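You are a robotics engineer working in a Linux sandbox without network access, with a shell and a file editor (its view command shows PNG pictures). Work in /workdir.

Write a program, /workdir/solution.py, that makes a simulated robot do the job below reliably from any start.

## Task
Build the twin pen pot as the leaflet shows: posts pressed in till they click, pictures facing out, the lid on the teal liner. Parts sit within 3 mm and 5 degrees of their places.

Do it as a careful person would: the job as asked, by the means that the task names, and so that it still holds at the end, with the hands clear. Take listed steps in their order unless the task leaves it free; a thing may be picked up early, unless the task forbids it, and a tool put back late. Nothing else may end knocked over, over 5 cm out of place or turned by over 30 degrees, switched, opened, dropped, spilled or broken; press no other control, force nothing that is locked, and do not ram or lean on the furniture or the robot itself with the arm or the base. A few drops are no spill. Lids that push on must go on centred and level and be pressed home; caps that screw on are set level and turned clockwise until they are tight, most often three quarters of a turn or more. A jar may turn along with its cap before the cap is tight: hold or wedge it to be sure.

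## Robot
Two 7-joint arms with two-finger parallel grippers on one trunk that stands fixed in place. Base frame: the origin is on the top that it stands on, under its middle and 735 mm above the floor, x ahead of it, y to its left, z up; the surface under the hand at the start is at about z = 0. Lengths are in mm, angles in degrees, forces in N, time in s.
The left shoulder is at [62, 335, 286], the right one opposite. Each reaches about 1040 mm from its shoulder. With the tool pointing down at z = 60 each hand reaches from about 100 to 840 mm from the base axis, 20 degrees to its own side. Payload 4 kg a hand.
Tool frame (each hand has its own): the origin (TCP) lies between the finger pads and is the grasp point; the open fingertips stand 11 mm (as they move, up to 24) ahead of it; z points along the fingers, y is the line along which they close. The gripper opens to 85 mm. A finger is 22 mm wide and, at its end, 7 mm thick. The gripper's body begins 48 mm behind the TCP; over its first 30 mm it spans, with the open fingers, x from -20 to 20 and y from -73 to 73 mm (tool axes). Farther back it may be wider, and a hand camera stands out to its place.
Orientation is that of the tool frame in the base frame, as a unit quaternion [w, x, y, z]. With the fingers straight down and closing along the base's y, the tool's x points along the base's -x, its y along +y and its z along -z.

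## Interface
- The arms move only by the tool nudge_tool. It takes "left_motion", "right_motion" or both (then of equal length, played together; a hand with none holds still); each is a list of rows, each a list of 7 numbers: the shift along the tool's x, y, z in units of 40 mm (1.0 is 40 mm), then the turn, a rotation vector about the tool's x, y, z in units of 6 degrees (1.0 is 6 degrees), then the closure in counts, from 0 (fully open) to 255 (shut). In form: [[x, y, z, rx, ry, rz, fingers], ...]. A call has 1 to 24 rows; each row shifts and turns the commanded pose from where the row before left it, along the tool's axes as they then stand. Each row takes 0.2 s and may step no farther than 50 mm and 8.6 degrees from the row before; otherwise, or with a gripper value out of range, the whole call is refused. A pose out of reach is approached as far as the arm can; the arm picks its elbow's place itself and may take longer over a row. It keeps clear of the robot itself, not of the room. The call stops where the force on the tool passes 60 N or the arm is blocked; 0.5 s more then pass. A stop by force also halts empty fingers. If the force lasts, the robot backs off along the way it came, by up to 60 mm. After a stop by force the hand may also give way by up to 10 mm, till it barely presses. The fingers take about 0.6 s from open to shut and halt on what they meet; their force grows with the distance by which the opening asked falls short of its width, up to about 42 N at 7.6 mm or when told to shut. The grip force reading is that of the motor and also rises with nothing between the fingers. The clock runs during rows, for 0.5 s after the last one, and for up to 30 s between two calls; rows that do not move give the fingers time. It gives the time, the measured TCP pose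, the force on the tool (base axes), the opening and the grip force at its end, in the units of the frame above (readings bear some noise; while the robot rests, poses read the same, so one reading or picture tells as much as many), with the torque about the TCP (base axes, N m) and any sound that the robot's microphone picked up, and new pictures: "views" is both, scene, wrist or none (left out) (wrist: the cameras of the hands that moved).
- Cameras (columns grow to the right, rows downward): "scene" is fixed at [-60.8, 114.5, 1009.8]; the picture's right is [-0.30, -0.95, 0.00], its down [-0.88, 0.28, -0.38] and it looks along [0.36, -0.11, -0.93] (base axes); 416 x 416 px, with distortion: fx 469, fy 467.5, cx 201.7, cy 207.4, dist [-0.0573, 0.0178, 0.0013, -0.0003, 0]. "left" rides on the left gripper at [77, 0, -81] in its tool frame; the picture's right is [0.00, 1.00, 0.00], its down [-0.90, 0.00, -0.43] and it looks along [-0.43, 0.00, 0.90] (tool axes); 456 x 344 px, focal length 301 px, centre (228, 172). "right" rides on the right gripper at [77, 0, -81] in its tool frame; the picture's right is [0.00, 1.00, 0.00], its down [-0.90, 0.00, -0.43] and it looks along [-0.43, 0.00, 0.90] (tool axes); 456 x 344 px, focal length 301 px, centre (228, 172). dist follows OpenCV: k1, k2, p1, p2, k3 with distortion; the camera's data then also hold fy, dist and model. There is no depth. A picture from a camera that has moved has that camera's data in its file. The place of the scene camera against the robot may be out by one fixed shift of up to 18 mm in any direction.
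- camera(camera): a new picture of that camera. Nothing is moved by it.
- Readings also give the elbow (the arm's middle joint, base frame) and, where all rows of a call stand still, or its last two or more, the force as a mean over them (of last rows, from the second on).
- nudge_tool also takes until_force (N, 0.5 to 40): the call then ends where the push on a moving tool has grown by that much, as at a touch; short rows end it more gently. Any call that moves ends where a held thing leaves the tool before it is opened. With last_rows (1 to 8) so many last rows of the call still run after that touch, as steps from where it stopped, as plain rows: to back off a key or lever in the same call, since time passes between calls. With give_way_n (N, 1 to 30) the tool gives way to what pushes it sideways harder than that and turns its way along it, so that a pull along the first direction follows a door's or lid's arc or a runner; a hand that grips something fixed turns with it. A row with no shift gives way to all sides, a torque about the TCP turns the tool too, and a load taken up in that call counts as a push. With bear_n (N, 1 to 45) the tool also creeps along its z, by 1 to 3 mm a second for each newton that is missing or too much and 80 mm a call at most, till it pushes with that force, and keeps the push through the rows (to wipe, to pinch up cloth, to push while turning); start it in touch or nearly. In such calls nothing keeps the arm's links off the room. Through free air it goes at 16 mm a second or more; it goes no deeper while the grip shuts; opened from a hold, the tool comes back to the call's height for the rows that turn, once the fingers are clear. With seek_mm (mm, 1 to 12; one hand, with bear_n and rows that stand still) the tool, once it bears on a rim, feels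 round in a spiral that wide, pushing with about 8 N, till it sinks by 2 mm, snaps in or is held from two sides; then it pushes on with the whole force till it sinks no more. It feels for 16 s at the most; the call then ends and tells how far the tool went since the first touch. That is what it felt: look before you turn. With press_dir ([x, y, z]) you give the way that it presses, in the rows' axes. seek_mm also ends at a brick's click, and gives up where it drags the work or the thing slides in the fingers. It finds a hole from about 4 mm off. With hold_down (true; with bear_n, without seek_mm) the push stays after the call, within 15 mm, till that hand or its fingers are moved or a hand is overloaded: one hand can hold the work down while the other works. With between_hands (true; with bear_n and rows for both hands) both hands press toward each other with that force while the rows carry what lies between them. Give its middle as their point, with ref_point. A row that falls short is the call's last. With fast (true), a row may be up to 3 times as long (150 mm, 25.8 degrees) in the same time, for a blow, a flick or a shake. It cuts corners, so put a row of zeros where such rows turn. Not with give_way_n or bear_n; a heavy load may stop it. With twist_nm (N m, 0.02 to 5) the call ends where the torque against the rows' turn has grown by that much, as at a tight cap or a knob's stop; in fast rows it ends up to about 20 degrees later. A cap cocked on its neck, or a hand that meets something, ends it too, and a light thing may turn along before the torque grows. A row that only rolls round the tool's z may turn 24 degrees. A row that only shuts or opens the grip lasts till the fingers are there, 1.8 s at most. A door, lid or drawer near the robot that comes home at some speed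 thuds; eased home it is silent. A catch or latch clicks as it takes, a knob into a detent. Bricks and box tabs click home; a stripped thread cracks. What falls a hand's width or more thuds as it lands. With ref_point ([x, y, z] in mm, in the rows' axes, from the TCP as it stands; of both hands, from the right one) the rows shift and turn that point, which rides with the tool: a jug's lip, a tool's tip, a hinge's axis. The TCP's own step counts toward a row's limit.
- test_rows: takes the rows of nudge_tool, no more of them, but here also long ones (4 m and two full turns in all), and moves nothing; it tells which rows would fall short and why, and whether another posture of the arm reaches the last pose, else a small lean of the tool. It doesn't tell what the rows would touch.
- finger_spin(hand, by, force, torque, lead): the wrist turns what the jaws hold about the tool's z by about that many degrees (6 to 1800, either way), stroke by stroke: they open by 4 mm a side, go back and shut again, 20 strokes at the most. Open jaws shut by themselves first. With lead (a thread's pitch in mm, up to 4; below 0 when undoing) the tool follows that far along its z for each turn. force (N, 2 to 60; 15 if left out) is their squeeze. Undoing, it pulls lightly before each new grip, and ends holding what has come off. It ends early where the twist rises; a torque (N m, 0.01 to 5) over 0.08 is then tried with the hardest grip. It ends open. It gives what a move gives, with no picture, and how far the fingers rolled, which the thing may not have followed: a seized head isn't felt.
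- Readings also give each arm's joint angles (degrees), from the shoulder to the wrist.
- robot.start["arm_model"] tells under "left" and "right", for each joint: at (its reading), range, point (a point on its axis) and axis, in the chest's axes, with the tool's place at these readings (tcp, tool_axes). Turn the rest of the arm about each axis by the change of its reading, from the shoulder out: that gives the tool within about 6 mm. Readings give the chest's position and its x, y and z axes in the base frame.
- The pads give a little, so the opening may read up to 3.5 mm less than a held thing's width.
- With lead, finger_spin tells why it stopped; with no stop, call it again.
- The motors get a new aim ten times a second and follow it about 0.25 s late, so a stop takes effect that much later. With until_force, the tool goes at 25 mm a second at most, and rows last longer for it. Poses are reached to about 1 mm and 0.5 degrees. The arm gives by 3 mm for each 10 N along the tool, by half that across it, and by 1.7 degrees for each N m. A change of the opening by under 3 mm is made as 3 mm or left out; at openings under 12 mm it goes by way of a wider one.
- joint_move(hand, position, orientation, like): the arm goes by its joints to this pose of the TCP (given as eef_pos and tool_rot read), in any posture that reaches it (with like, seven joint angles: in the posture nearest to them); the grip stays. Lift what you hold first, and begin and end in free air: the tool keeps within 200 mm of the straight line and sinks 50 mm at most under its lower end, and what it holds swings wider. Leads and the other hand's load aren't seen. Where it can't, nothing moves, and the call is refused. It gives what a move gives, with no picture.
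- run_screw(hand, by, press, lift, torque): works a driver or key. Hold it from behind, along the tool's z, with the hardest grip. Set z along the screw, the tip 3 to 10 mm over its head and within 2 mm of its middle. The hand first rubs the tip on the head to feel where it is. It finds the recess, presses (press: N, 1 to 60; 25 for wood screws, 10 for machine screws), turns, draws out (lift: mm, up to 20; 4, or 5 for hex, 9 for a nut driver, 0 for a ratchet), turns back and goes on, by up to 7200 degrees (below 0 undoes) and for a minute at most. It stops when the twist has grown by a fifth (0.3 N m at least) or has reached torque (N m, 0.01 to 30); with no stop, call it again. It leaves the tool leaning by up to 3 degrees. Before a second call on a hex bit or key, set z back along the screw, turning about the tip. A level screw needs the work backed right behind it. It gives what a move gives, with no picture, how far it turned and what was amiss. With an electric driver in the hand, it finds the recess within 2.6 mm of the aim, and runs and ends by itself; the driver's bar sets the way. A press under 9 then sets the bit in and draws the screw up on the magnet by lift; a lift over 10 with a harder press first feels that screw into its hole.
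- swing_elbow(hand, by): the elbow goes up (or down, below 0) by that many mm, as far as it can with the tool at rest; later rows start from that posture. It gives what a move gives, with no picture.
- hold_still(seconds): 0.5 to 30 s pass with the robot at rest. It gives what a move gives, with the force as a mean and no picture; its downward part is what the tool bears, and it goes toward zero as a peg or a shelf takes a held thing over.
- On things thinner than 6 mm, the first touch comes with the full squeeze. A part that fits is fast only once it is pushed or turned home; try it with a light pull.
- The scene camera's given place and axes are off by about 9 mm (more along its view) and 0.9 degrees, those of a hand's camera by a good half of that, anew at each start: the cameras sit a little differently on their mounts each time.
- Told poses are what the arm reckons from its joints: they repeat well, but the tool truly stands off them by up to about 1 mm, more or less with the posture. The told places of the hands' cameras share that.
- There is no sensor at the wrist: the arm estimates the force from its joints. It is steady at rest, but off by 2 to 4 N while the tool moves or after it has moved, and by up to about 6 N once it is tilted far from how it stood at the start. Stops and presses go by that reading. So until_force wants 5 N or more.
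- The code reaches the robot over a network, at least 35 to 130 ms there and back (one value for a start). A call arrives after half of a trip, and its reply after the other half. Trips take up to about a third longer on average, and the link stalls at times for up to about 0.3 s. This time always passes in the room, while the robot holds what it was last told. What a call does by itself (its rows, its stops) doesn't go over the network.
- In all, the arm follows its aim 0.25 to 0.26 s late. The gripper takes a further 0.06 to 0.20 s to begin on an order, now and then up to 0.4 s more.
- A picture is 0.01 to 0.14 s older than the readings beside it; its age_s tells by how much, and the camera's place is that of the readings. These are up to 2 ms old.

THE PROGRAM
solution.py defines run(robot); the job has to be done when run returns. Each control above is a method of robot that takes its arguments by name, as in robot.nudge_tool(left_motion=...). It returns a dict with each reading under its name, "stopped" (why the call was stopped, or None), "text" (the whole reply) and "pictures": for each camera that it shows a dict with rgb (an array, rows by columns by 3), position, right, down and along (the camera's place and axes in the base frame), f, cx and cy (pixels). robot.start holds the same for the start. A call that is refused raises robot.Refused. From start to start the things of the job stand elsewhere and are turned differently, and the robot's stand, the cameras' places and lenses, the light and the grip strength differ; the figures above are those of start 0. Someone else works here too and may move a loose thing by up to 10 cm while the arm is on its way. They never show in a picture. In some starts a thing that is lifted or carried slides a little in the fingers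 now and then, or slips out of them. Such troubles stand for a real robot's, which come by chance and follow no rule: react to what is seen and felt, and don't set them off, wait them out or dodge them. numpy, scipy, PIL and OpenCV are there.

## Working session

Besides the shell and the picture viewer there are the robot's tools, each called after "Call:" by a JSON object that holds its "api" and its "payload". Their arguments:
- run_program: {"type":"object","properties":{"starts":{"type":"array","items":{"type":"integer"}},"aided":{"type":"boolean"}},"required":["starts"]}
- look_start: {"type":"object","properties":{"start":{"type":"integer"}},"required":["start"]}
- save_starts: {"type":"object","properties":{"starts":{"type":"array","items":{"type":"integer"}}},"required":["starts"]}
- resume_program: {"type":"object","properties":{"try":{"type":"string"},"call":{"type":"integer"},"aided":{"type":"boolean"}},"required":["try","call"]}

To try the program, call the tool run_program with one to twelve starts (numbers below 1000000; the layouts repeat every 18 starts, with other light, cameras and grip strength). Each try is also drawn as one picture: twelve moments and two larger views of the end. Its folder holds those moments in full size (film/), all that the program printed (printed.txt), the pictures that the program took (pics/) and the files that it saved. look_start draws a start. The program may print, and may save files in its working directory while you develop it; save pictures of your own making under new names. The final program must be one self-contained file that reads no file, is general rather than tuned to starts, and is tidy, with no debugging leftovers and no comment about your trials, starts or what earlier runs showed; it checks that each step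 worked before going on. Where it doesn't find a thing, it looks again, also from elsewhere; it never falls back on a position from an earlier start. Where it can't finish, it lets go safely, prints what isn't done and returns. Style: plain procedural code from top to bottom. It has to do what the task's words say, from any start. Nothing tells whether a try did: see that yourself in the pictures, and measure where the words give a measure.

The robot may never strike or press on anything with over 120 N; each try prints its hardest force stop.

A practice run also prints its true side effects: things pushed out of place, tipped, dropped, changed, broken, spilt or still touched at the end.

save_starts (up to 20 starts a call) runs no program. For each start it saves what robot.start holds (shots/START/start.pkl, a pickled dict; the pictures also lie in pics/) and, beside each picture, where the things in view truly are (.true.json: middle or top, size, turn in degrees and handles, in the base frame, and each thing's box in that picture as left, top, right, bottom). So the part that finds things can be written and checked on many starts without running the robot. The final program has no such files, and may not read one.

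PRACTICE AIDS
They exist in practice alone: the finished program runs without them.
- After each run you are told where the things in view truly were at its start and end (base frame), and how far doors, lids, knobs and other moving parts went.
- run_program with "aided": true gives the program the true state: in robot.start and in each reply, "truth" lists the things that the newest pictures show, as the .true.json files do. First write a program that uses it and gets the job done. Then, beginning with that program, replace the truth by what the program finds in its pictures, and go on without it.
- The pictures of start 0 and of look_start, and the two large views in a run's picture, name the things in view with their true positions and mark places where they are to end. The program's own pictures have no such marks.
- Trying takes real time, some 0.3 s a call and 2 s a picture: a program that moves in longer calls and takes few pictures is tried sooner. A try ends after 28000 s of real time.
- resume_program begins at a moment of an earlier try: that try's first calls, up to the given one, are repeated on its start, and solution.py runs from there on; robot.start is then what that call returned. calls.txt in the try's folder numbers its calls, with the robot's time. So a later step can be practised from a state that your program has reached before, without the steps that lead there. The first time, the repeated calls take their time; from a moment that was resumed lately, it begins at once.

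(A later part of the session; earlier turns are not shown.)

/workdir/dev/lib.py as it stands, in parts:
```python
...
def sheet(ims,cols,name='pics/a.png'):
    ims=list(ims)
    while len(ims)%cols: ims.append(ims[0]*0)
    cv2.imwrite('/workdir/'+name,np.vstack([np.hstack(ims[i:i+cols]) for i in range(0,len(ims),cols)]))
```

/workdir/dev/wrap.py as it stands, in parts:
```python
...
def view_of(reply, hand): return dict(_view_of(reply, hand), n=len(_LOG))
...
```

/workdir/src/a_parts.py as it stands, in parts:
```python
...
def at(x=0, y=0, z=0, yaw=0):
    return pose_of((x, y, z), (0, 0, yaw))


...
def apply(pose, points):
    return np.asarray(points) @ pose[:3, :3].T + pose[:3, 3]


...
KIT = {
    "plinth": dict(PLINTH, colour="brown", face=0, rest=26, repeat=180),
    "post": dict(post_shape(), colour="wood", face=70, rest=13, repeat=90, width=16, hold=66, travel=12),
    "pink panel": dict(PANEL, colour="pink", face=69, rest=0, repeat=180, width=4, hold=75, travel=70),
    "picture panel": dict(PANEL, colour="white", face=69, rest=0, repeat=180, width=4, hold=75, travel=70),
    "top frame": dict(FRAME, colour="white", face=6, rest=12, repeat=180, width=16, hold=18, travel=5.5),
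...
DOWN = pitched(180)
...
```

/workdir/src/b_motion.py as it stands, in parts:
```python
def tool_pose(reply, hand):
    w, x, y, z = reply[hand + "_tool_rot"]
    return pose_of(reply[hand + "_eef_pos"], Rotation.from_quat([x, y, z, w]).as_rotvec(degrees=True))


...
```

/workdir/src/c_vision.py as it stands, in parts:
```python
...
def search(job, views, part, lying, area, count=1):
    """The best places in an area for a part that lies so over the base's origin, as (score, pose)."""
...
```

Call:
{"api": "run_program", "payload": {"starts": [2,3,4,5,6,7], "aided": true}}

```text
start 2: the program ran to its end; ended at 704 s after 272 calls; force stops 0; side effects: none; picture: runs/012_start2/film.png
truly, at the start (base frame, mm): pen pot plinth middle [310.0, 98.0, 22.0], turned -90.0 degrees; picture panel middle [445.0, -170.0, 44.0], turned -90.0 degrees; picture panel middle [385.0, -170.0, 44.0], turned -90.0 degrees; picture panel middle [325.0, -170.0, 44.0], turned -90.0 degrees; picture panel middle [265.0, -170.0, 44.0], turned -90.0 degrees; pink panel middle [445.0, -262.0, 44.0], turned -90.0 degrees; pink panel middle [385.0, -262.0, 44.0], turned -90.0 degrees; pink panel middle [325.0, -262.0, 44.0], turned -90.0 degrees; white top frame middle [435.0, 255.0, 24.0], turned -90.0 degrees; red liner middle [435.0, 124.0, 53.0], turned -90.0 degrees; teal liner middle [435.0, 44.0, 53.0], turned -90.0 degrees; liner lid middle [255.0, -262.0, 21.0], turned -90.0 degrees; grooved post middle [280.0, 232.0, 54.0], turned -90.0 degrees; grooved post middle [280.0, 280.0, 54.0], turned -90.0 degrees; grooved post middle [280.0, 328.0, 54.0], turned -90.0 degrees; grooved post middle [335.0, 232.0, 54.0], turned -90.0 degrees
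truly, at the end (base frame, mm): pen pot plinth middle [311.0, 98.0, 22.0], turned -90.0 degrees; picture panel middle [279.0, 131.0, 70.0], turned -90.0 degrees; picture panel middle [279.0, 67.0, 70.0], turned -90.0 degrees; pink panel middle [311.0, 34.0, 70.0], turned -180.0 degrees; white top frame middle [310.0, 99.0, 108.0], turned -90.0 degrees; red liner middle [311.0, 130.0, 79.0], turned -90.0 degrees; teal liner middle [311.0, 66.0, 79.0], turned -180.0 degrees; liner lid middle [311.0, 66.0, 128.0], turned -90.0 degrees; grooved post middle [343.0, 98.0, 67.0], turned -90.0 degrees; grooved post middle [279.0, 34.0, 67.0], turned -91.0 degrees; grooved post middle [279.0, 162.0, 67.0], turned -90.0 degrees; grooved post middle [343.0, 34.0, 67.0], turned -91.0 degrees; grooved post middle [279.0, 98.0, 67.0], turned -90.0 degrees; orange t-shirt middle [261.0, 587.0, 38.0], its own corners (two of the hem, then the upper outer ends) [[188.0, 587.0, 1.0], [260.0, 601.0, 1.0], [314.0, 494.0, 1.0], [212.0, 672.0, 1.0]], the middle of its top edge [340.0, 578.0, 7.0], 19% lying open
                                                                                                                                                                                                                                                                                                                                                                                                                                                                                                                                                                                                                                                                                                                                                                                                                                                                                                                                                                                                                                                                                                                                                                                                                                                                                                                                        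                                                                                                                                                                                                                                                                                                                                                                                                                                                                                                                                                                                                                                                                                                                                                                                                                                                                                                                                                                                                                                                                                                                                     
END built 17 real 1254 s cpu 97 {'left': '[3.64 -1.87 -5.98|0.2 0.2 -0.1]', 'right': '[-2.91 5.38 5.52|0.1 0.2 0.2]'}

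start 3: the program ran to its end; ended at 708 s after 277 calls; force stops 0; side effects: none; picture: runs/012_start3/film.png
truly, at the start (base frame, mm): pen pot plinth middle [310.0, 98.0, 22.0], turned -90.0 degrees; picture panel middle [445.0, -170.0, 44.0], turned -90.0 degrees; picture panel middle [385.0, -170.0, 44.0], turned -90.0 degrees; picture panel middle [325.0, -170.0, 44.0], turned -90.0 degrees; picture panel middle [265.0, -170.0, 44.0], turned -90.0 degrees; pink panel middle [445.0, -262.0, 44.0], turned -90.0 degrees; pink panel middle [385.0, -262.0, 44.0], turned -90.0 degrees; pink panel middle [325.0, -262.0, 44.0], turned -90.0 degrees; white top frame middle [435.0, 255.0, 24.0], turned -90.0 degrees; red liner middle [435.0, 124.0, 53.0], turned -90.0 degrees; teal liner middle [435.0, 44.0, 53.0], turned -90.0 degrees; liner lid middle [255.0, -262.0, 21.0], turned -90.0 degrees; grooved post middle [280.0, 232.0, 54.0], turned -90.0 degrees; grooved post middle [280.0, 280.0, 54.0], turned -90.0 degrees; grooved post middle [280.0, 328.0, 54.0], turned -90.0 degrees; grooved post middle [335.0, 232.0, 54.0], turned -90.0 degrees
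truly, at the end (base frame, mm): pen pot plinth middle [310.0, 99.0, 22.0], turned -91.0 degrees; pink panel middle [309.0, 35.0, 70.0], turned 0.0 degrees; white top frame middle [309.0, 98.0, 108.0], turned -91.0 degrees; red liner middle [310.0, 130.0, 79.0], turned -91.0 degrees; teal liner middle [309.0, 66.0, 79.0], turned -91.0 degrees; liner lid middle [309.0, 65.0, 128.0], turned -91.0 degrees; grooved post middle [278.0, 99.0, 67.0], turned -91.0 degrees; grooved post middle [277.0, 35.0, 67.0], turned -91.0 degrees; grooved post middle [278.0, 163.0, 67.0], turned -90.0 degrees; grooved post middle [342.0, 98.0, 67.0], turned -90.0 degrees; grooved post middle [341.0, 34.0, 67.0], turned -91.0 degrees; orange t-shirt middle [261.0, 587.0, 38.0], its own corners (two of the hem, then the upper outer ends) [[188.0, 587.0, 1.0], [260.0, 601.0, 1.0], [314.0, 494.0, 1.0], [212.0, 672.0, 1.0]], the middle of its top edge [340.0, 578.0, 7.0], 19% lying open
                                                                                                                                                                                                                                                                                                                                                                                                                                                                                                                                                                                                                                                                                                                                                                                                                                                                                                                                                                                                                                                                                                                                                                                                                                                                                                                                                                                                                                                                             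                                                                                                                                                                                                                                                                                                                                                                                                                                                                                                                                                                                                                                                                                                                                                                                                                                                                                                                                                                                              
END built 17 real 1288 s cpu 75 {'left': '[3.86 1.40 0.66|-0.5 0.4 -0.5]', 'right': '[-3.34 -7.00 0.58|-0.3 0.2 -0.7]'}

start 4: the program ran to its end; ended at 354 s after 132 calls; force stops 0; side effects: none; picture: runs/012_start4/film.png
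truly, at the start (base frame, mm): pen pot plinth middle [310.0, 98.0, 22.0], turned -90.0 degrees; picture panel middle [445.0, -170.0, 44.0], turned -90.0 degrees; picture panel middle [385.0, -170.0, 44.0], turned -90.0 degrees; picture panel middle [325.0, -170.0, 44.0], turned -90.0 degrees; picture panel middle [265.0, -170.0, 44.0], turned -90.0 degrees; pink panel middle [445.0, -262.0, 44.0], turned -90.0 degrees; pink panel middle [385.0, -262.0, 44.0], turned -90.0 degrees; pink panel middle [325.0, -262.0, 44.0], turned -90.0 degrees; white top frame middle [435.0, 255.0, 24.0], turned -90.0 degrees; red liner middle [435.0, 124.0, 53.0], turned -90.0 degrees; teal liner middle [435.0, 44.0, 53.0], turned -90.0 degrees; liner lid middle [255.0, -262.0, 21.0], turned -90.0 degrees; grooved post middle [280.0, 232.0, 54.0], turned -90.0 degrees; grooved post middle [280.0, 280.0, 54.0], turned -90.0 degrees; grooved post middle [280.0, 328.0, 54.0], turned -90.0 degrees; grooved post middle [335.0, 232.0, 54.0], turned -90.0 degrees
truly, at the end (base frame, mm): pen pot plinth middle [311.0, 100.0, 22.0], turned -90.0 degrees; picture panel middle [445.0, -170.0, 44.0], turned -90.0 degrees; picture panel middle [385.0, -170.0, 44.0], turned -90.0 degrees; picture panel middle [325.0, -170.0, 44.0], turned -90.0 degrees; picture panel middle [265.0, -170.0, 44.0], turned -90.0 degrees; pink panel middle [445.0, -262.0, 44.0], turned -90.0 degrees; pink panel middle [345.0, -12.0, 24.0], turned -5.0 degrees; pink panel middle [312.0, 164.0, 70.0], turned 0.0 degrees; white top frame middle [435.0, 255.0, 24.0], turned -90.0 degrees; red liner middle [435.0, 124.0, 53.0], turned -90.0 degrees; teal liner middle [435.0, 44.0, 53.0], turned -90.0 degrees;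 liner lid middle [255.0, -262.0, 21.0], turned -90.0 degrees; grooved post middle [343.0, 100.0, 67.0], turned -90.0 degrees; grooved post middle [279.0, 37.0, 67.0], turned -90.0 degrees; grooved post middle [279.0, 101.0, 67.0], turned -90.0 degrees; grooved post middle [279.0, 165.0, 67.0], turned -90.0 degrees
                                                                                                                                                                                                                                                                                                                                                                                                                                                                                                                                                                                                                                                                                                                                                                                                                                                                                                                                                                                                                                                                                                                                                                                                                                                                                                                                                                                                                                                                                                                                                                                                                                                                                                                                                                                                                                                                                                                                                                                                                                                                                                                                                                   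                                                                                                                                                                                                                                                                                                        
END built 7 real 666 s cpu 60 {'left': '[2.40 -1.54 2.33|-0.1 -0.1 0.2]', 'right': '[-3.29 -1.59 -7.00|-0.3 0.8 -0.4]'}

start 5: the program ran to its end; ended at 661 s after 268 calls; force stops 0; side effects: none; picture: runs/012_start5/film.png
truly, at the start (base frame, mm): pen pot plinth middle [310.0, 98.0, 22.0], turned -90.0 degrees; picture panel middle [445.0, -170.0, 44.0], turned -90.0 degrees; picture panel middle [385.0, -170.0, 44.0], turned -90.0 degrees; picture panel middle [325.0, -170.0, 44.0], turned -90.0 degrees; picture panel middle [265.0, -170.0, 44.0], turned -90.0 degrees; pink panel middle [445.0, -262.0, 44.0], turned -90.0 degrees; pink panel middle [385.0, -262.0, 44.0], turned -90.0 degrees; pink panel middle [325.0, -262.0, 44.0], turned -90.0 degrees; white top frame middle [435.0, 255.0, 24.0], turned -90.0 degrees; red liner middle [435.0, 124.0, 53.0], turned -90.0 degrees; teal liner middle [435.0, 44.0, 53.0], turned -90.0 degrees; liner lid middle [255.0, -262.0, 21.0], turned -90.0 degrees; grooved post middle [280.0, 232.0, 54.0], turned -90.0 degrees; grooved post middle [280.0, 280.0, 54.0], turned -90.0 degrees; grooved post middle [280.0, 328.0, 54.0], turned -90.0 degrees; grooved post middle [335.0, 232.0, 54.0], turned -90.0 degrees
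truly, at the end (base frame, mm): pen pot plinth middle [311.0, 98.0, 22.0], turned -91.0 degrees; picture panel middle [280.0, 131.0, 70.0], turned -92.0 degrees; picture panel middle [279.0, 67.0, 70.0], turned -91.0 degrees; pink panel middle [310.0, 34.0, 70.0], turned -2.0 degrees; white top frame middle [311.0, 99.0, 108.0], turned -91.0 degrees; red liner middle [312.0, 130.0, 79.0], turned -91.0 degrees; teal liner middle [311.0, 66.0, 79.0], turned -91.0 degrees; liner lid middle [311.0, 66.0, 128.0], turned -90.0 degrees; grooved post middle [343.0, 98.0, 67.0], turned -92.0 degrees; grooved post middle [278.0, 35.0, 67.0], turned -91.0 degrees; grooved post middle [280.0, 163.0, 67.0], turned -91.0 degrees; grooved post middle [279.0, 99.0, 67.0], turned -90.0 degrees; grooved post middle [342.0, 34.0, 67.0], turned -91.0 degrees; orange t-shirt middle [261.0, 587.0, 38.0], its own corners (two of the hem, then the upper outer ends) [[188.0, 587.0, 1.0], [260.0, 601.0, 1.0], [314.0, 494.0, 1.0], [212.0, 672.0, 1.0]], the middle of its top edge [340.0, 578.0, 7.0], 19% lying open
                                                                                                                                                                                                                                                                                                                                                                                                                                                                                                                                                                                                                                                                                                                                                                                                                                                                                                                                                                                                                                                                                                                                                                                                                                                                                                                                           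                                                                                                                                                                                                                                                                                                                                                                                                                                                                                                                                                                                                                                                                                                                                                                                                                                                                                                                                                                                                                                                                                                                             
END built 17 real 1233 s cpu 74 {'left': '[-0.31 -1.07 0.16|-0.4 -0.0 0.2]', 'right': '[-1.42 -4.07 -5.33|-0.2 -0.5 0.2]'}

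start 6: the program ran to its end; ended at 699 s after 273 calls; force stops 0; side effects: none; picture: runs/012_start6/film.png
truly, at the start (base frame, mm): pen pot plinth middle [310.0, 98.0, 22.0], turned -90.0 degrees; picture panel middle [445.0, -170.0, 44.0], turned -90.0 degrees; picture panel middle [385.0, -170.0, 44.0], turned -90.0 degrees; picture panel middle [325.0, -170.0, 44.0], turned -90.0 degrees; picture panel middle [265.0, -170.0, 44.0], turned -90.0 degrees; pink panel middle [445.0, -262.0, 44.0], turned -90.0 degrees; pink panel middle [385.0, -262.0, 44.0], turned -90.0 degrees; pink panel middle [325.0, -262.0, 44.0], turned -90.0 degrees; white top frame middle [435.0, 255.0, 24.0], turned -90.0 degrees; red liner middle [435.0, 124.0, 53.0], turned -90.0 degrees; teal liner middle [435.0, 44.0, 53.0], turned -90.0 degrees; liner lid middle [255.0, -262.0, 21.0], turned -90.0 degrees; grooved post middle [280.0, 232.0, 54.0], turned -90.0 degrees; grooved post middle [280.0, 280.0, 54.0], turned -90.0 degrees; grooved post middle [280.0, 328.0, 54.0], turned -90.0 degrees; grooved post middle [335.0, 232.0, 54.0], turned -90.0 degrees
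truly, at the end (base frame, mm): pen pot plinth middle [312.0, 100.0, 22.0], turned -90.0 degrees; picture panel middle [281.0, 68.0, 70.0], turned -90.0 degrees; picture panel middle [280.0, 132.0, 70.0], turned -90.0 degrees; pink panel middle [313.0, 35.0, 70.0], turned -179.0 degrees; white top frame middle [312.0, 99.0, 108.0], turned -89.0 degrees; red liner middle [312.0, 131.0, 79.0], turned -90.0 degrees; teal liner middle [313.0, 67.0, 79.0], turned -179.0 degrees; liner lid middle [312.0, 67.0, 128.0], turned -90.0 degrees; grooved post middle [281.0, 35.0, 67.0], turned -90.0 degrees; grooved post middle [345.0, 36.0, 67.0], turned -90.0 degrees; grooved post middle [280.0, 163.0, 67.0], turned -89.0 degrees; grooved post middle [280.0, 99.0, 67.0], turned -89.0 degrees; grooved post middle [344.0, 100.0, 67.0], turned -90.0 degrees; orange t-shirt middle [261.0, 587.0, 38.0], its own corners (two of the hem, then the upper outer ends) [[188.0, 587.0, 1.0], [260.0, 601.0, 1.0], [314.0, 494.0, 1.0], [212.0, 672.0, 1.0]], the middle of its top edge [340.0, 578.0, 7.0], 19% lying open
                                                                                                                                                                                                                                                                                                                                                                                                                                                                                                                                                                                                                                                                                                                                                                                                                                                                                                                                                                                                                                                                                                                                                                                                                                                                                                                                      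                                                                                                                                                                                                                                                                                                                                                                                                                                                                                                                                                                                                                                                                                                                                                                                                                                                                                                                                                                                                                                                                                                                                     
END built 17 real 1230 s cpu 99 {'left': '[-0.44 -0.91 -4.37|0.2 0.2 -0.5]', 'right': '[-3.41 1.21 9.21|-0.6 0.1 0.2]'}

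start 7: the program ran to its end; ended at 627 s after 236 calls; force stops 0; side effects: twin panel5 is still touched; picture: runs/012_start7/film.png
truly, at the start (base frame, mm): pen pot plinth middle [310.0, 98.0, 22.0], turned -90.0 degrees; picture panel middle [445.0, -170.0, 44.0], turned -90.0 degrees; picture panel middle [385.0, -170.0, 44.0], turned -90.0 degrees; picture panel middle [325.0, -170.0, 44.0], turned -90.0 degrees; picture panel middle [265.0, -170.0, 44.0], turned -90.0 degrees; pink panel middle [445.0, -262.0, 44.0], turned -90.0 degrees; pink panel middle [385.0, -262.0, 44.0], turned -90.0 degrees; pink panel middle [325.0, -262.0, 44.0], turned -90.0 degrees; white top frame middle [435.0, 255.0, 24.0], turned -90.0 degrees; red liner middle [435.0, 124.0, 53.0], turned -90.0 degrees; teal liner middle [435.0, 44.0, 53.0], turned -90.0 degrees; liner lid middle [255.0, -262.0, 21.0], turned -90.0 degrees; grooved post middle [280.0, 232.0, 54.0], turned -90.0 degrees; grooved post middle [280.0, 280.0, 54.0], turned -90.0 degrees; grooved post middle [335.0, 232.0, 54.0], turned -90.0 degrees; grooved post middle [335.0, 280.0, 54.0], turned -90.0 degrees
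truly, at the end (base frame, mm): pen pot plinth middle [278.0, 100.0, 22.0], turned -111.0 degrees; picture panel middle [325.0, -169.0, 44.0], turned -90.0 degrees; picture panel middle [265.0, -169.0, 44.0], turned -90.0 degrees; pink panel middle [300.0, 160.0, 70.0], turned -21.0 degrees; pink panel middle [255.0, 40.0, 137.0], turned -21.0 degrees; pink panel middle [277.0, 101.0, 70.0], turned -21.0 degrees; white top frame middle [435.0, 256.0, 24.0], turned -90.0 degrees; red liner middle [435.0, 125.0, 53.0], turned -90.0 degrees; teal liner middle [435.0, 45.0, 53.0], turned -90.0 degrees; liner lid middle [255.0, -261.0, 21.0], turned -90.0 degrees; grooved post middle [308.0, 89.0, 67.0], turned -111.0 degrees; grooved post middle [225.0, 52.0, 67.0], turned -111.0 degrees; grooved post middle [248.0, 112.0, 67.0], turned -111.0 degrees; grooved post middle [330.0, 149.0, 67.0], turned -111.0 degrees; grooved post middle [270.0, 172.0, 67.0], turned -111.0 degrees; grooved post middle [285.0, 29.0, 67.0], turned -111.0 degrees
                                                                                                                                                                                                                                                                                                                                                                                                                                                                                                                                                                                                                                                                                                                                                                                                                                                                                                                                                                                                                                                                                                                                                                                                                                                                                                                                                                                              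                                                                                                                                                                                                                                                                                                                                                                                                                                                                                                                                                                                                                                                                                                                                                                                                                                                                                                                                                                                                                                                                          
END built 8 real 1273 s cpu 74 {'left': '[0.14 -4.73 -11.57|-0.5 -0.1 -0.3]', 'right': '[-0.68 4.85 -4.13|-0.4 0.6 -0.6]'}
```

```bash
cd /workdir; cat > dev/brief.py <<'E'
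import sys,re
for run in sys.argv[1:]:
    print('#####',run); out=''
    for l in open(f'/workdir/runs/{run}/printed.txt'):
        if l.startswith('=='):
            print(out); p=l.split(); out=f'{p[2]} t{float(p[4]):.0f} {p[5]}:'
        m=re.search(r'(lower_in|push_through|sight|take|in_place|recover|hand_over|find_pot|tamp|carry|insert|find_fallen).* -> (.*)',l)
        if m:
            if m[1] in('lower_in','push_through'): out+=' %s%s'%(m[1][0],m[2])
            elif m[2].strip() in('None','False'): out+=' %s:NO'%m[1]
            elif m[1] in ('tamp','recover','hand_over','find_pot','find_fallen'): out+=' '+m[1].upper()
            elif m[1]=='take': out+=' '+('L' if 'left' in m[2] else 'R')
        if '!' in l[:8]:
            for h in re.findall(r"heard: ([^']*)",l): out+=' <%s>'%h
            if 'left the tool' in l: out+=' <LEFT#%s>'%l.split()[1]
            elif 'stopped' in l and 'as much as' not in l: out+=' <STOP#%s>'%l.split()[1]
        if l.startswith(('Not','NOT','Traceback')): out+=' | '+l.strip()
    print(out)
E
python3 dev/brief.py 012_start{2,3,4,5,6,7} | cut -c1-200
```

```text
##### 012_start2

23 t129 post: L l1.01 <snap>
37 t179 post: L l0.46 <snap>
50 t208 post: L l0.80 <snap>
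63 t237 post: L l0.70 <snap>
76 t265 post: L l0.97 <snap>
89 t293 post: L l1.29 <snap>
102 t322 pink: R l0.12
117 t356 pink: R l0.02
131 t387 pink: R l-0.32
145 t419 picture: R l-0.39
160 t452 picture: R l0.30
175 t485 picture: R l-0.38
192 t524 picture: R l0.04
209 t563 top: L l-0.28
224 t599 teal: L l73.36 p0.46
241 t636 red: L l72.57 p-0.63
258 t671 lid: L l-1.97
##### 012_start3

17 t92 post: L l1.09 <snap>
31 t142 post: L l1.13 <snap>
45 t175 post: L l0.88 <snap>
58 t205 post: L l1.79 <snap>
71 t234 post: L l11.64 l0.74 <snap>
87 t271 post: L l0.58 <snap>
102 t306 pink: R l-0.10
119 t347 pink: R l2.21 p2.11 | NOT HOME pink panel 1.8073609817257221
136 t384 pink: R l-0.26
150 t416 picture: R l-0.06
165 t451 picture: R l-0.10
180 t483 picture: R l0.05
197 t524 picture: R l0.19
214 t564 top: L l-0.21
228 t598 teal: L l73.31 p0.11
245 t636 red: L l73.19 p-0.11
262 t671 lid: L l0.13
##### 012_start4

17 t85 post: L l0.99 <snap>
32 t137 post: L l0.60 <snap>
45 t167 post: L l0.84 <snap>
59 t199 post: L l11.72 l11.28 l0.68 <snap>
80 t247 post: L l0.81 <snap>
93 t275 post: L l1.04 <snap>
106 t304 pink: R l-0.45
121 t338 pink: R <thud> <LEFT#127> carry:NO | Not done: the pink panel was lost
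##### 012_start5

17 t90 post: L l0.96 <snap>
32 t142 post: L l0.57 <snap>
45 t171 post: L l1.02 <snap>
58 t199 post: L l0.74 <snap>
72 t231 post: L l9.84 p0.64 <snap>
86 t260 post: L l0.81 <snap>
99 t288 pink: R l0.63
115 t325 pink: R l-0.10
130 t358 pink: R l-0.18
144 t389 picture: R l-0.06
159 t422 picture: R l0.08
174 t454 picture: R l0.62
190 t490 picture: R l0.20
206 t525 top: L l-0.13
220 t557 teal: L l73.27 p0.37
237 t594 red: L l72.62 p-0.78
254 t629 lid: L l-0.16
##### 012_start6

24 t135 post: L l0.77 <snap>
39 t188 post: L l0.99 <snap>
52 t216 post: L l0.98 <snap>
65 t245 post: L l0.87 <snap>
78 t272 post: L l0.85 <snap>
91 t301 post: L l1.09 <snap>
104 t330 pink: R l-0.71
119 t362 pink: R l-0.41
133 t393 pink: R l-0.29
147 t424 picture: R l-0.40
162 t457 picture: R l-0.65
177 t488 picture: R l-0.63
194 t527 picture: R l-0.63
210 t563 top: L l-0.10
224 t594 teal: L l73.96 p1.46
242 t633 red: L l72.48 p-0.32
259 t667 lid: L l-0.31
##### 012_start7

17 t89 post: L l1.10 <snap>
30 t138 post: L l1.05 <snap>
44 t169 post: L l0.73 <snap>
57 t199 post: L l0.61 <snap>
72 t233 post: L l0.71 <snap>
87 t268 post: L l10.64 l0.77 <snap>
104 t304 pink: R l-0.42
119 t338 pink: R l-0.39
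133 t368 pink: R l14.22 p11.92 l12.40 p11.50 l11.41 p9.21 l9.40 p8.70 l7.90 p6.90 l6.81 p6.81 l6.86 p5.76 l5.61 p4.91 l4.84 p4.74 l4.50 p4.40 | Not done: the pink panel won't go in
```

```bash
cd /workdir && grep -v "refine\|short_of" runs/012_start7/printed.txt | cut -c1-170 | awk '/== call 133/{f=1} f' | head -32; cat > /tmp/a.py <<'E'
exec(open('/workdir/dev/lib.py').read())
D=pickle.load(open('runs/012_start7/log.pkl','rb'))
log=D['log']; ims=[]
for i in range(133,152):
    n,k,r=log[i]
    if r.get('pictures'):
        print(i+1,r['right_eef_pos'],[ (t['name'][-6:],t['centre'],t['yaw'],t['tilt']) for t in r['truth'] if 'plinth' in t['name'] or 'pink' in t['name'] and t['centre'][1]<70])
        if i>137: ims.append(view_of(r,'right')['image'][:,:,::-1].astype(np.uint8))
ims=ims[:3]
D=pickle.load(open('runs/012_start4/log.pkl','rb')); log=D['log']
for i in (125,126,127): print(i+1,log[i][2]['right_eef_pos'],log[i][2]['right_gripper_width'],log[i][2]['stopped'],len(log[i][1]['right_motion']))
print([t for t in log[-1][2]['truth'] if 'pink' in t['name']])
ims+= [log[127][2]['pictures']['right']['rgb'][:,:,::-1],log[-1][2]['pictures']['right']['rgb'][:,:,::-1],cv2.resize(log[-3][2]['pictures']['scene']['rgb'][:,:,::-1],(456,344))]
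sheet(ims,3)
E
python3 /tmp/a.py
```

```text
== call 133 t 368.4 pink panel [0.00 -64.00 0.00|0.0 0.0 0.0]
  #133 plan_grasp -> <pink panel right G[0.00 0.00 -75.00|0.0 0.0 0.0]>
  #134 sight v134 pink panel -> [384.87 -262.55 8.78|0.1 -0.0 90.0]
  #134 plan_grasp -> <pink panel right G[0.00 0.00 -75.00|0.0 0.0 0.0]>
 #137 take pink panel -> <pink panel right G[-0.56 0.00 -74.81|0.0 0.2 0.0]>
  #139 measure <pink panel right G[-0.46 -0.18 -74.81|-0.1 0.2 -0.0] home[310.23 32.70 109.50|179.9 0.2 -0.0]> v139 -> True
 #139 carry -> True
  #141 measure <pink panel right G[-0.10 -0.48 -74.80|-0.2 0.2 -0.1] home[310.54 32.53 109.88|179.8 0.2 0.1]> v141 -> True
      ! 142 392.4 right [309.9, 32.6, 124.1] F [1.2, 1.3, -0.5] w 3.9 ['stopped in row 24 (right hand): the force on the tool changed by as much as was asked; the']
  #142 lower_in -> 14.22
   #145 press right 11.80 -> None
  #145 push_through -> 11.92
  #147 measure <pink panel right G[0.02 -0.35 -74.68|-0.2 0.2 -0.2] home[310.51 31.79 109.60|179.8 0.2 0.3]> v147 -> True
      ! 149 409.4 right [310.3, 32.2, 122.0] F [0.3, 0.6, -0.8] w 3.9 ['stopped in row 2 (right hand): the force on the tool changed by as much as was asked; the ']
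  #149 lower_in -> 12.40
      ! 151 413.5 right [310.4, 32.5, 121.2] F [0.7, 1.2, 0.3] w 3.9 ['stopped in row 9 (right hand): the force on the tool changed by as much as was asked; the ']
   #152 press right 16.30 -> None
  #152 push_through -> 11.50
  #154 measure <pink panel right G[-0.73 0.18 -74.71|-0.4 0.3 0.8] home[309.68 32.55 109.59|179.6 0.3 -0.6]> v154 -> True
  #155 measure <pink panel right G[-1.35 -0.19 -74.74|-0.5 0.3 0.9] home[309.06 32.44 109.50|179.5 0.3 -0.7]> v155 -> True
  #156 measure <pink panel right G[-2.00 0.36 -74.86|-0.1 0.3 0.8] home[307.72 32.30 109.66|179.9 0.2 -0.9]> v156 -> True
  #157 measure <pink panel right G[-1.31 0.41 -74.84|0.1 0.3 0.9] home[306.43 31.72 109.69|-179.9 0.3 -1.8]> v157 -> True
      ! 159 435.0 right [305.9, 31.6, 121.1] F [0.3, -1.5, -1.0] w 3.9 ['stopped in row 2 (right hand): the force on the tool changed by as much as was asked; the ']
  #159 lower_in -> 11.41
   #162 press right 17.30 -> None
  #162 push_through -> 9.21
  #164 measure <pink panel right G[-1.41 0.72 -74.84|0.1 0.3 0.8] home[304.42 31.79 109.45|-179.9 0.3 -2.5]> v164 -> True
  #165 measure <pink panel right G[-1.55 0.43 -74.86|0.2 0.2 0.9] home[303.75 31.40 109.73|-179.8 0.2 -2.8]> v165 -> True
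  #166 measure <pink panel right G[-2.23 0.64 -74.89|0.3 0.2 0.9] home[301.78 31.55 109.89|-179.7 0.2 -3.2]> v166 -> True
  #167 measure <pink panel right G[-1.95 0.83 -74.83|0.3 0.2 0.8] home[300.16 31.10 109.60|-179.7 0.2 -3.9]> v167 -> True
      ! 169 461.0 right [300.6, 31.3, 119.0] F [0.2, -1.4, -0.9] w 3.9 ['stopped in row 2 (right hand): the force on the tool changed by as much as was asked; the ']
  #169 lower_in -> 9.40
134 [385.2, -262.9, 157.9] [('plinth', [310.0, 98.0, 22.0], -90.0, 0), (' panel', [385.0, -262.0, 44.0], -90.0, 0)]
139 [311.4, 32.5, 207.8] [('plinth', [310.0, 98.0, 22.0], -90.0, 0), (' panel', [311.0, 33.0, 154.0], 0.0, 0)]
141 [310.5, 32.9, 182.4] [('plinth', [310.0, 97.0, 22.0], -90.0, 0), (' panel', [311.0, 34.0, 128.0], 0.0, 0)]
147 [311.0, 32.2, 183.1] [('plinth', [310.0, 97.0, 22.0], -90.0, 0), (' panel', [310.0, 33.0, 131.0], 0.0, 0)]
126 [384.4, -262.0, 100.1] 4.1 None 4
127 [322.2, 48.4, 206.4] 0.0 stopped in row 15 (right hand): the held thing left the tool; the commanded pose is now the measured one 19
128 [322.1, 48.5, 206.2] 0.0 None 1
[{'name': 'pink panel', 'centre': [445.0, -262.0, 44.0], 'size': [55.0, 4.0, 69.0], 'yaw': -90.0, 'tilt': 0, 'foot_top_z': [9.0, 78.0]}, {'name': 'pink panel', 'centre': [345.0, -12.0, 24.0], 'size': [55.0, 4.0, 69.0], 'yaw': -5.0, 'tilt': 68, 'foot_top_z': [9.0, 40.0]}, {'name': 'pink panel', 'centre': [312.0, 164.0, 70.0], 'size': [55.0, 4.0, 69.0], 'yaw': 0.0, 'tilt': 0, 'foot_top_z': [35.0, 104.0]}]
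```

View /workdir/pics/a.png

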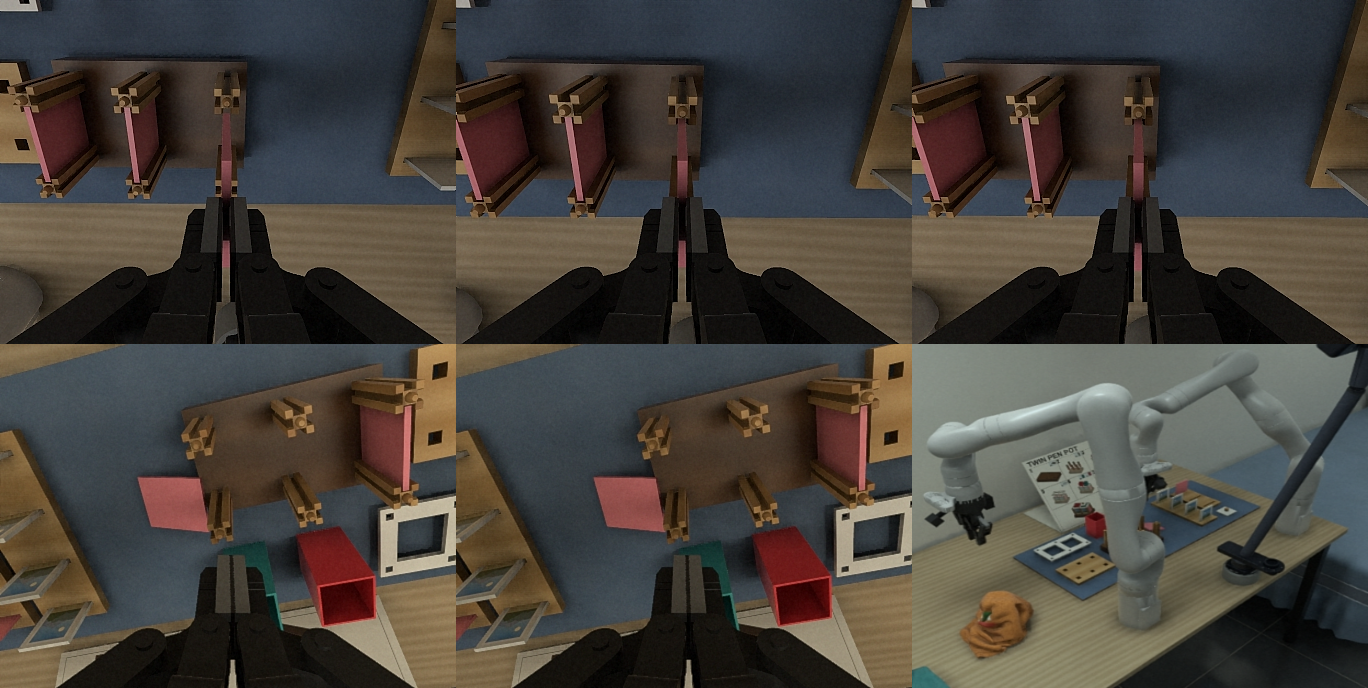

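```bash
cd /workdir && cat > /tmp/a.py <<'E'
exec(open('/workdir/dev/lib.py').read())
D=pickle.load(open('runs/012_start7/log.pkl','rb'))
log=D['log']; ims=[]
for i in range(140,165):
    n,k,r=log[i]
    print(i+1,r['right_eef_pos'],r['right_contact_force'],r['right_wrist_torque'],[ (t['name'][-4:],[int(x) for x in t['centre']],t['yaw'],t['tilt']) for t in r['truth'] if 'plinth' in t['name'] or ('pink' in t['name'] or 'post' in t['name']) and t['centre'][1]<70] if r.get('pictures') else '')
for i in (141,147,154,157,164,177):
    v=view_of(log[i-1][2],'right') if log[i-1][2].get('pictures') else v
    ims.append(cv2.resize(np.clip(v['image'][55:280,190:266,::-1]*1.7,0,255).astype(np.uint8),None,fx=3,fy=3,interpolation=cv2.INTER_CUBIC))
sheet(ims,6)
E
python3 /tmp/a.py
```

```text
141 [310.5, 32.9, 182.4] [-0.7, -0.4, -1.1] [0.07, -0.01, 0.1] [('inth', [310, 97, 22], -90.0, 0), ('anel', [311, 34, 128], 0.0, 0), ('post', [278, 34, 67], -91.0, 0)]
142 [309.9, 32.6, 124.1] [1.2, 1.3, -0.5] [0.0, 0.12, -0.04] 
143 [310.2, 33.2, 123.7] [-4.2, -5.1, 28.2] [-0.07, 0.08, 0.02] 
144 [311.3, 33.5, 121.8] [-6.4, -7.1, 37.3] [0.02, 0.09, -0.01] 
145 [311.4, 33.6, 121.8] [-3.3, -5.3, 27.3] [0.1, 0.11, -0.01] 
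146 [310.2, 32.4, 169.2] [0.3, -0.2, -1.5] [0.1, -0.06, -0.23] 
147 [311.0, 32.2, 183.1] [-0.6, -0.3, -0.9] [0.08, 0.09, -0.12] [('inth', [310, 97, 22], -90.0, 0), ('anel', [310, 33, 131], 0.0, 0), ('post', [278, 33, 67], -91.0, 0)]
148 [310.4, 32.2, 122.0] [-0.4, 0.1, 1.9] [0.03, -0.24, 0.01] 
149 [310.3, 32.2, 122.0] [0.3, 0.6, -0.8] [-0.05, -0.07, -0.05] 
150 [310.5, 32.3, 121.9] [-3.3, -3.8, 23.7] [-0.13, 0.05, -0.07] 
151 [310.4, 32.5, 121.2] [0.7, 1.2, 0.3] [-0.07, 0.04, 0.02] 
152 [310.4, 31.7, 121.1] [1.5, 1.1, 0.0] [0.0, 0.18, 0.04] 
153 [310.3, 32.2, 182.9] [0.3, 0.3, -1.6] [0.07, -0.01, -0.23] 
154 [310.0, 31.8, 183.0] [0.4, 0.0, -0.7] [0.16, 0.0, 0.1] [('inth', [310, 97, 22], -90.0, 0), ('anel', [309, 32, 131], 1.0, 1), ('post', [278, 33, 67], -91.0, 0)]
155 [310.2, 32.3, 182.3] [-0.2, 0.7, -1.9] [0.09, 0.0, -0.03] [('inth', [310, 97, 22], -90.0, 0), ('anel', [310, 32, 131], -1.0, 0), ('post', [278, 33, 67], -91.0, 0)]
156 [309.0, 32.6, 182.7] [0.8, 0.4, -1.5] [0.08, -0.14, 0.04] [('inth', [310, 96, 22], -90.0, 0), ('anel', [309, 33, 131], -1.0, 0), ('post', [277, 33, 67], -91.0, 0)]
157 [307.9, 32.2, 182.2] [0.5, -0.5, -1.3] [0.08, 0.02, 0.07] [('inth', [308, 96, 22], -91.0, 0), ('anel', [307, 33, 131], -1.0, 0), ('post', [275, 33, 67], -92.0, 0)]
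158 [305.9, 31.6, 121.3] [1.1, -1.4, -1.3] [0.15, 0.14, 0.04] 
159 [305.9, 31.6, 121.1] [0.3, -1.5, -1.0] [0.23, 0.08, -0.06] 
160 [306.0, 31.8, 121.1] [-1.9, -7.6, 22.7] [0.09, 0.18, 0.02] 
161 [306.4, 32.0, 119.0] [-3.1, -8.0, 38.3] [-0.21, 0.34, 0.12] 
162 [306.5, 32.1, 118.9] [-2.9, -7.7, 38.0] [-0.2, 0.36, 0.14] 
163 [305.3, 31.5, 163.5] [0.3, -1.3, -0.5] [0.32, -0.05, -0.02] 
164 [306.8, 32.1, 183.2] [0.3, -1.0, -1.7] [0.11, 0.07, -0.05] [('inth', [307, 96, 22], -92.0, 0), ('anel', [306, 32, 134], -2.0, 0), ('post', [273, 33, 67], -92.0, 0)]
165 [304.5, 31.0, 182.1] [1.1, -0.1, -1.2] [0.05, -0.01, 0.03] [('inth', [307, 96, 22], -92.0, 0), ('anel', [304, 32, 133], -3.0, 0), ('post', [273, 33, 67], -93.0, 0)]
```

View /workdir/pics/a.png

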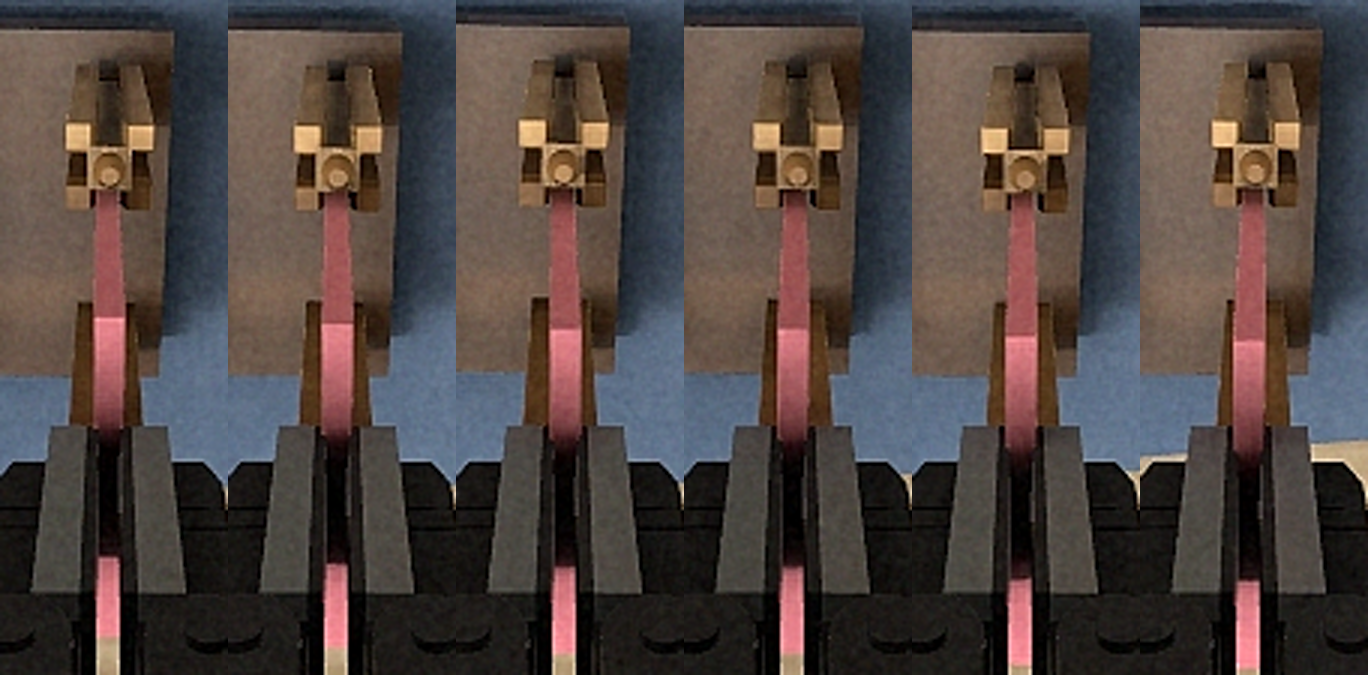

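```bash
cd /workdir && ls runs/012_start7/film; cat > /tmp/a.py <<'E'
exec(open('/workdir/dev/lib.py').read())
D=pickle.load(open('runs/012_start7/log.pkl','rb'))
log=D['log']; 
print([t for t in log[140][2]['truth'] if 'pink' in t['name']]); print(set(t['name'] for t in log[132][2]['truth']))
ims=[log[132][2]['pictures']['right']['rgb'][:,:,::-1],log[133][2]['pictures']['right']['rgb'][:,:,::-1]]
ims=[cv2.resize(np.clip(i*1.5,0,255).astype(np.uint8),(684,516)) for i in ims]
s=log[-3][2]['pictures']['scene']; print(s['rgb'].shape)
ims.append(cv2.resize(s['rgb'][:,:,::-1],(684,516)))
f=sorted(glob.glob('runs/012_start7/film/*'))[-1]; im=cv2.imread(f); print(f,im.shape); ims.append(cv2.resize(im,(684,516)))
sheet(ims,2)
E
python3 /tmp/a.py
```

```text
00_0s.png
01_39s.png
02_63s.png
03_89s.png
04_134s.png
05_166s.png
06_222s.png
07_281s.png
08_351s.png
09_437s.png
10_540s.png
11_627s.png
[{'name': 'pink panel', 'centre': [311.0, 162.0, 70.0], 'size': [55.0, 4.0, 69.0], 'yaw': 0.0, 'tilt': 0, 'foot_top_z': [35.0, 104.0]}, {'name': 'pink panel', 'centre': [311.0, 34.0, 128.0], 'size': [55.0, 4.0, 69.0], 'yaw': 0.0, 'tilt': 0, 'foot_top_z': [93.0, 163.0]}, {'name': 'pink panel', 'centre': [311.0, 98.0, 70.0], 'size': [55.0, 4.0, 69.0], 'yaw': -1.0, 'tilt': 0, 'foot_top_z': [35.0, 104.0]}]
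{'pen pot plinth', 'grooved post', 'white top frame', 'teal liner', 'pink panel', 'picture panel', 'red liner', 'liner lid'}
(416, 416, 3)
runs/012_start7/film/11_627s.png (400, 640, 3)
```

View /workdir/pics/a.png

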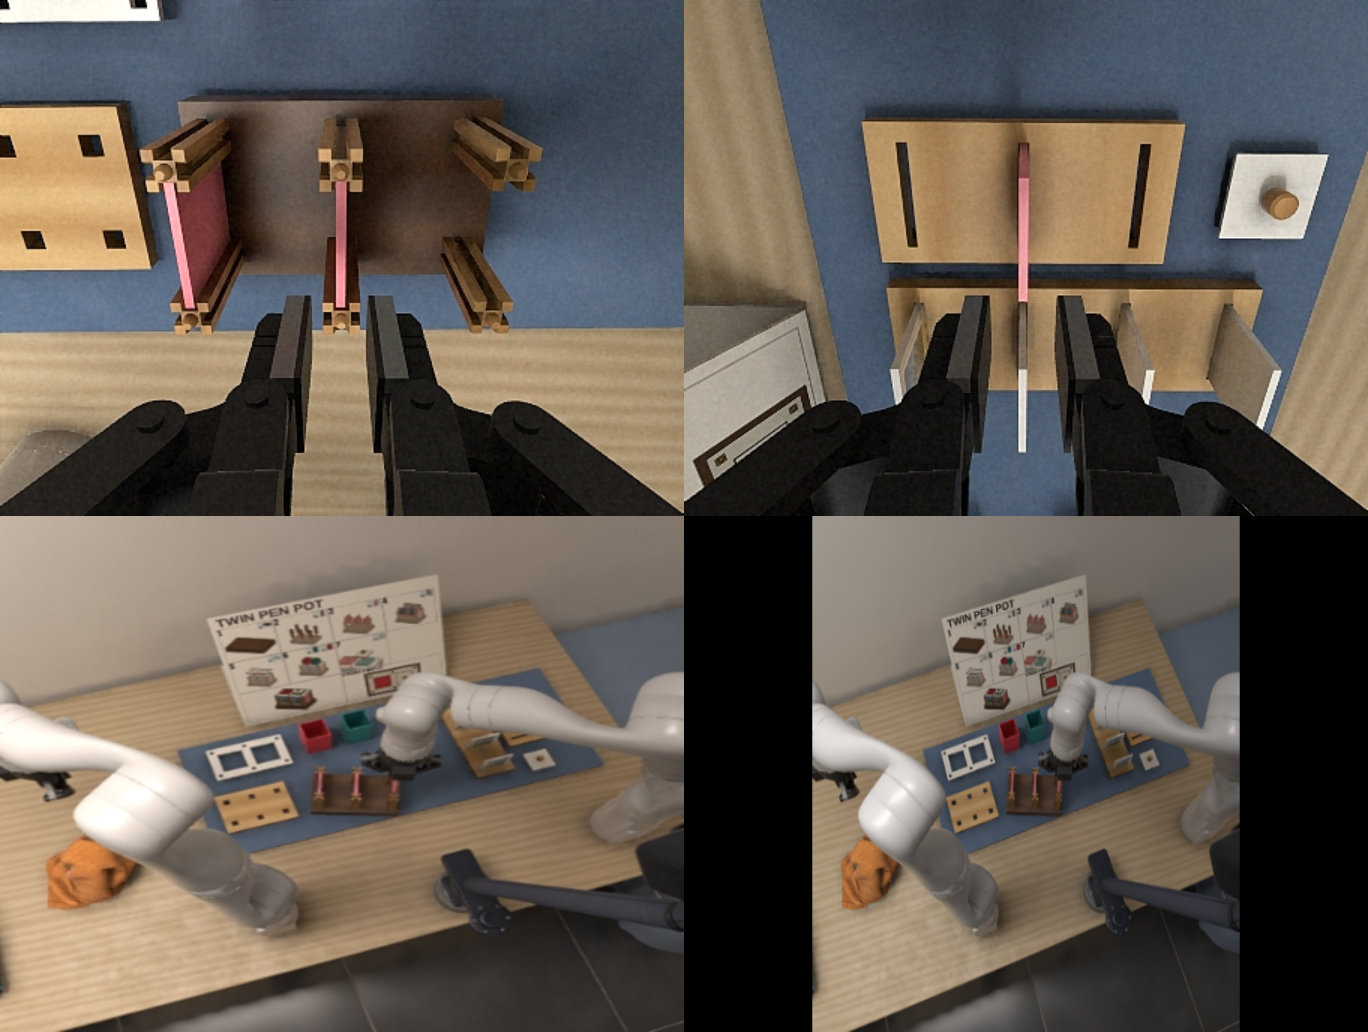

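```bash
cd /workdir && cat > dev/slides.py <<'E'
exec(open('/workdir/dev/lib.py').read())
import sys
NAME={'post':'grooved post','top frame':'white top frame','lid':'liner lid'}
for run in sys.argv[1:]:
    D=pickle.load(open(f'runs/{run}/log.pkl','rb')); log=D['log']; out=[]
    for name,n,st,a in D['calls']:
        if name!='measure': continue
        load=a[0]; r=log[n-1][2]; h=load['hand']; part=KIT[load['kind']]
        tool=tool_pose(r,h); G=inv(at(z=part['hold'])@DOWN)
        c=apply(tool@load['grasp'],part['bounds'].mean(0))
        T=[t for t in r['truth'] if t['name']==NAME.get(load['kind'],load['kind'])]
        if not T: continue
        t=min(T,key=lambda t:norm(t['centre']-c)); e=t['centre']-c
        if norm(e)<40 and (norm(e)>2.2 or t['tilt']>1): print(run,n,load['kind'],e,t['tilt'],t['yaw'])
E
python3 dev/slides.py 010_start1 012_start{2,3,4,5,6} | head -30;python3 dev/slides.py 012_start7 | head -4; grep "#139\|#141" runs/012_start7/printed.txt | cut -c1-150;  python3 -c "
import pickle
D=pickle.load(open('runs/012_start7/log.pkl','rb'))
for i in range(135,140): r=D['log'][i][2]; print(r['time'],r['right_eef_pos'],r['right_gripper_width'],r['right_grasp_force'],r['right_contact_force'])"
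```

```text
012_start5 182 picture panel [-0.05 -2.46 -0.35] 0 89.0
012_start6 86 post [ 1.85 -0.68  1.  ] 0 -89.0
012_start7 139 pink panel [ -0.63   0.26 -13.48] 0 0.0
012_start7 141 pink panel [  0.14   1.21 -14.08] 0 0.0
012_start7 147 pink panel [ -0.84   0.67 -11.8 ] 0 0.0
012_start7 154 pink panel [ -0.62   0.16 -11.83] 1 1.0
   #139 refine (v139) pink -> ([311.41 33.13 132.99|-0.4 -0.2 179.6],0.75)
   #139 refine (v139) pink -> ([312.39 33.13 133.10|-0.4 0.5 179.7],0.72)
   #139 refine (v139) pink -> ([343.86 33.09 125.07|-0.4 21.7 -179.9],0.74)
   #139 refine (v139) pink -> ([347.26 32.97 128.93|-0.3 23.0 -179.8],0.66)
   #139 refine (v139) pink -> ([287.26 33.31 140.05|-0.3 -24.0 179.5],0.86)
   #139 refine (v139) pink -> ([283.67 33.14 131.81|-0.4 -24.0 179.8],0.78)
   #139 refine (v139) pink -> ([290.55 33.71 146.05|-0.5 -13.5 179.0],0.73)
   #139 refine (v139)  -> ([310.55 96.76 34.70|0.0 0.0 -0.1],0.94)
   #139 refine (v139)  -> ([310.53 96.77 34.69|0.0 0.0 -0.1],0.95)
  #139 measure <pink panel right G[-0.46 -0.18 -74.81|-0.1 0.2 -0.0] home[310.23 32.70 109.50|179.9 0.2 -0.0]> v139 -> True
 #139 carry -> True
  #139 short_of_home -> 98.30
   #141 refine (v141) pink -> ([310.60 32.93 107.60|0.2 0.2 -179.9],0.83)
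   #141 refine (v141) pink -> ([313.35 32.96 108.77|0.2 1.7 -179.8],0.80)
   #141 refine (v141) pink -> ([345.89 32.59 103.14|0.5 23.0 -179.4],0.71)
   #141 refine (v141) pink -> ([341.27 32.89 97.87|0.3 21.2 -179.2],0.78)
   #141 refine (v141) pink -> ([288.79 32.99 119.69|0.4 -23.8 179.8],0.87)
   #141 refine (v141) pink -> ([290.78 32.95 124.21|0.5 -23.8 180.0],0.80)
   #141 refine (v141) pink -> ([284.46 32.73 108.39|0.2 -11.9 -179.7],0.73)
   #141 refine (v141)  -> ([310.45 96.77 35.09|0.0 0.0 -0.0],0.95)
   #141 refine (v141)  -> ([310.43 96.78 35.08|0.0 0.0 -0.0],0.96)
  #141 measure <pink panel right G[-0.10 -0.48 -74.80|-0.2 0.2 -0.1] home[310.54 32.53 109.88|179.8 0.2 0.1]> v141 -> True
375.3 [385.3, -262.3, 83.7] 18.9 0.0 [0.3, 1.0, -1.5]
376.5 [385.0, -262.2, 83.6] 3.9 32.3 [0.3, 1.1, -1.9]
377.8 [385.3, -262.4, 99.2] 3.9 32.0 [-0.7, 0.3, -1.0]
382.0 [311.4, 32.5, 207.8] 3.9 32.1 [0.3, -0.3, -0.9]
383.8 [310.4, 32.8, 184.9] 3.9 32.4 [0.2, -0.4, -0.5]
```

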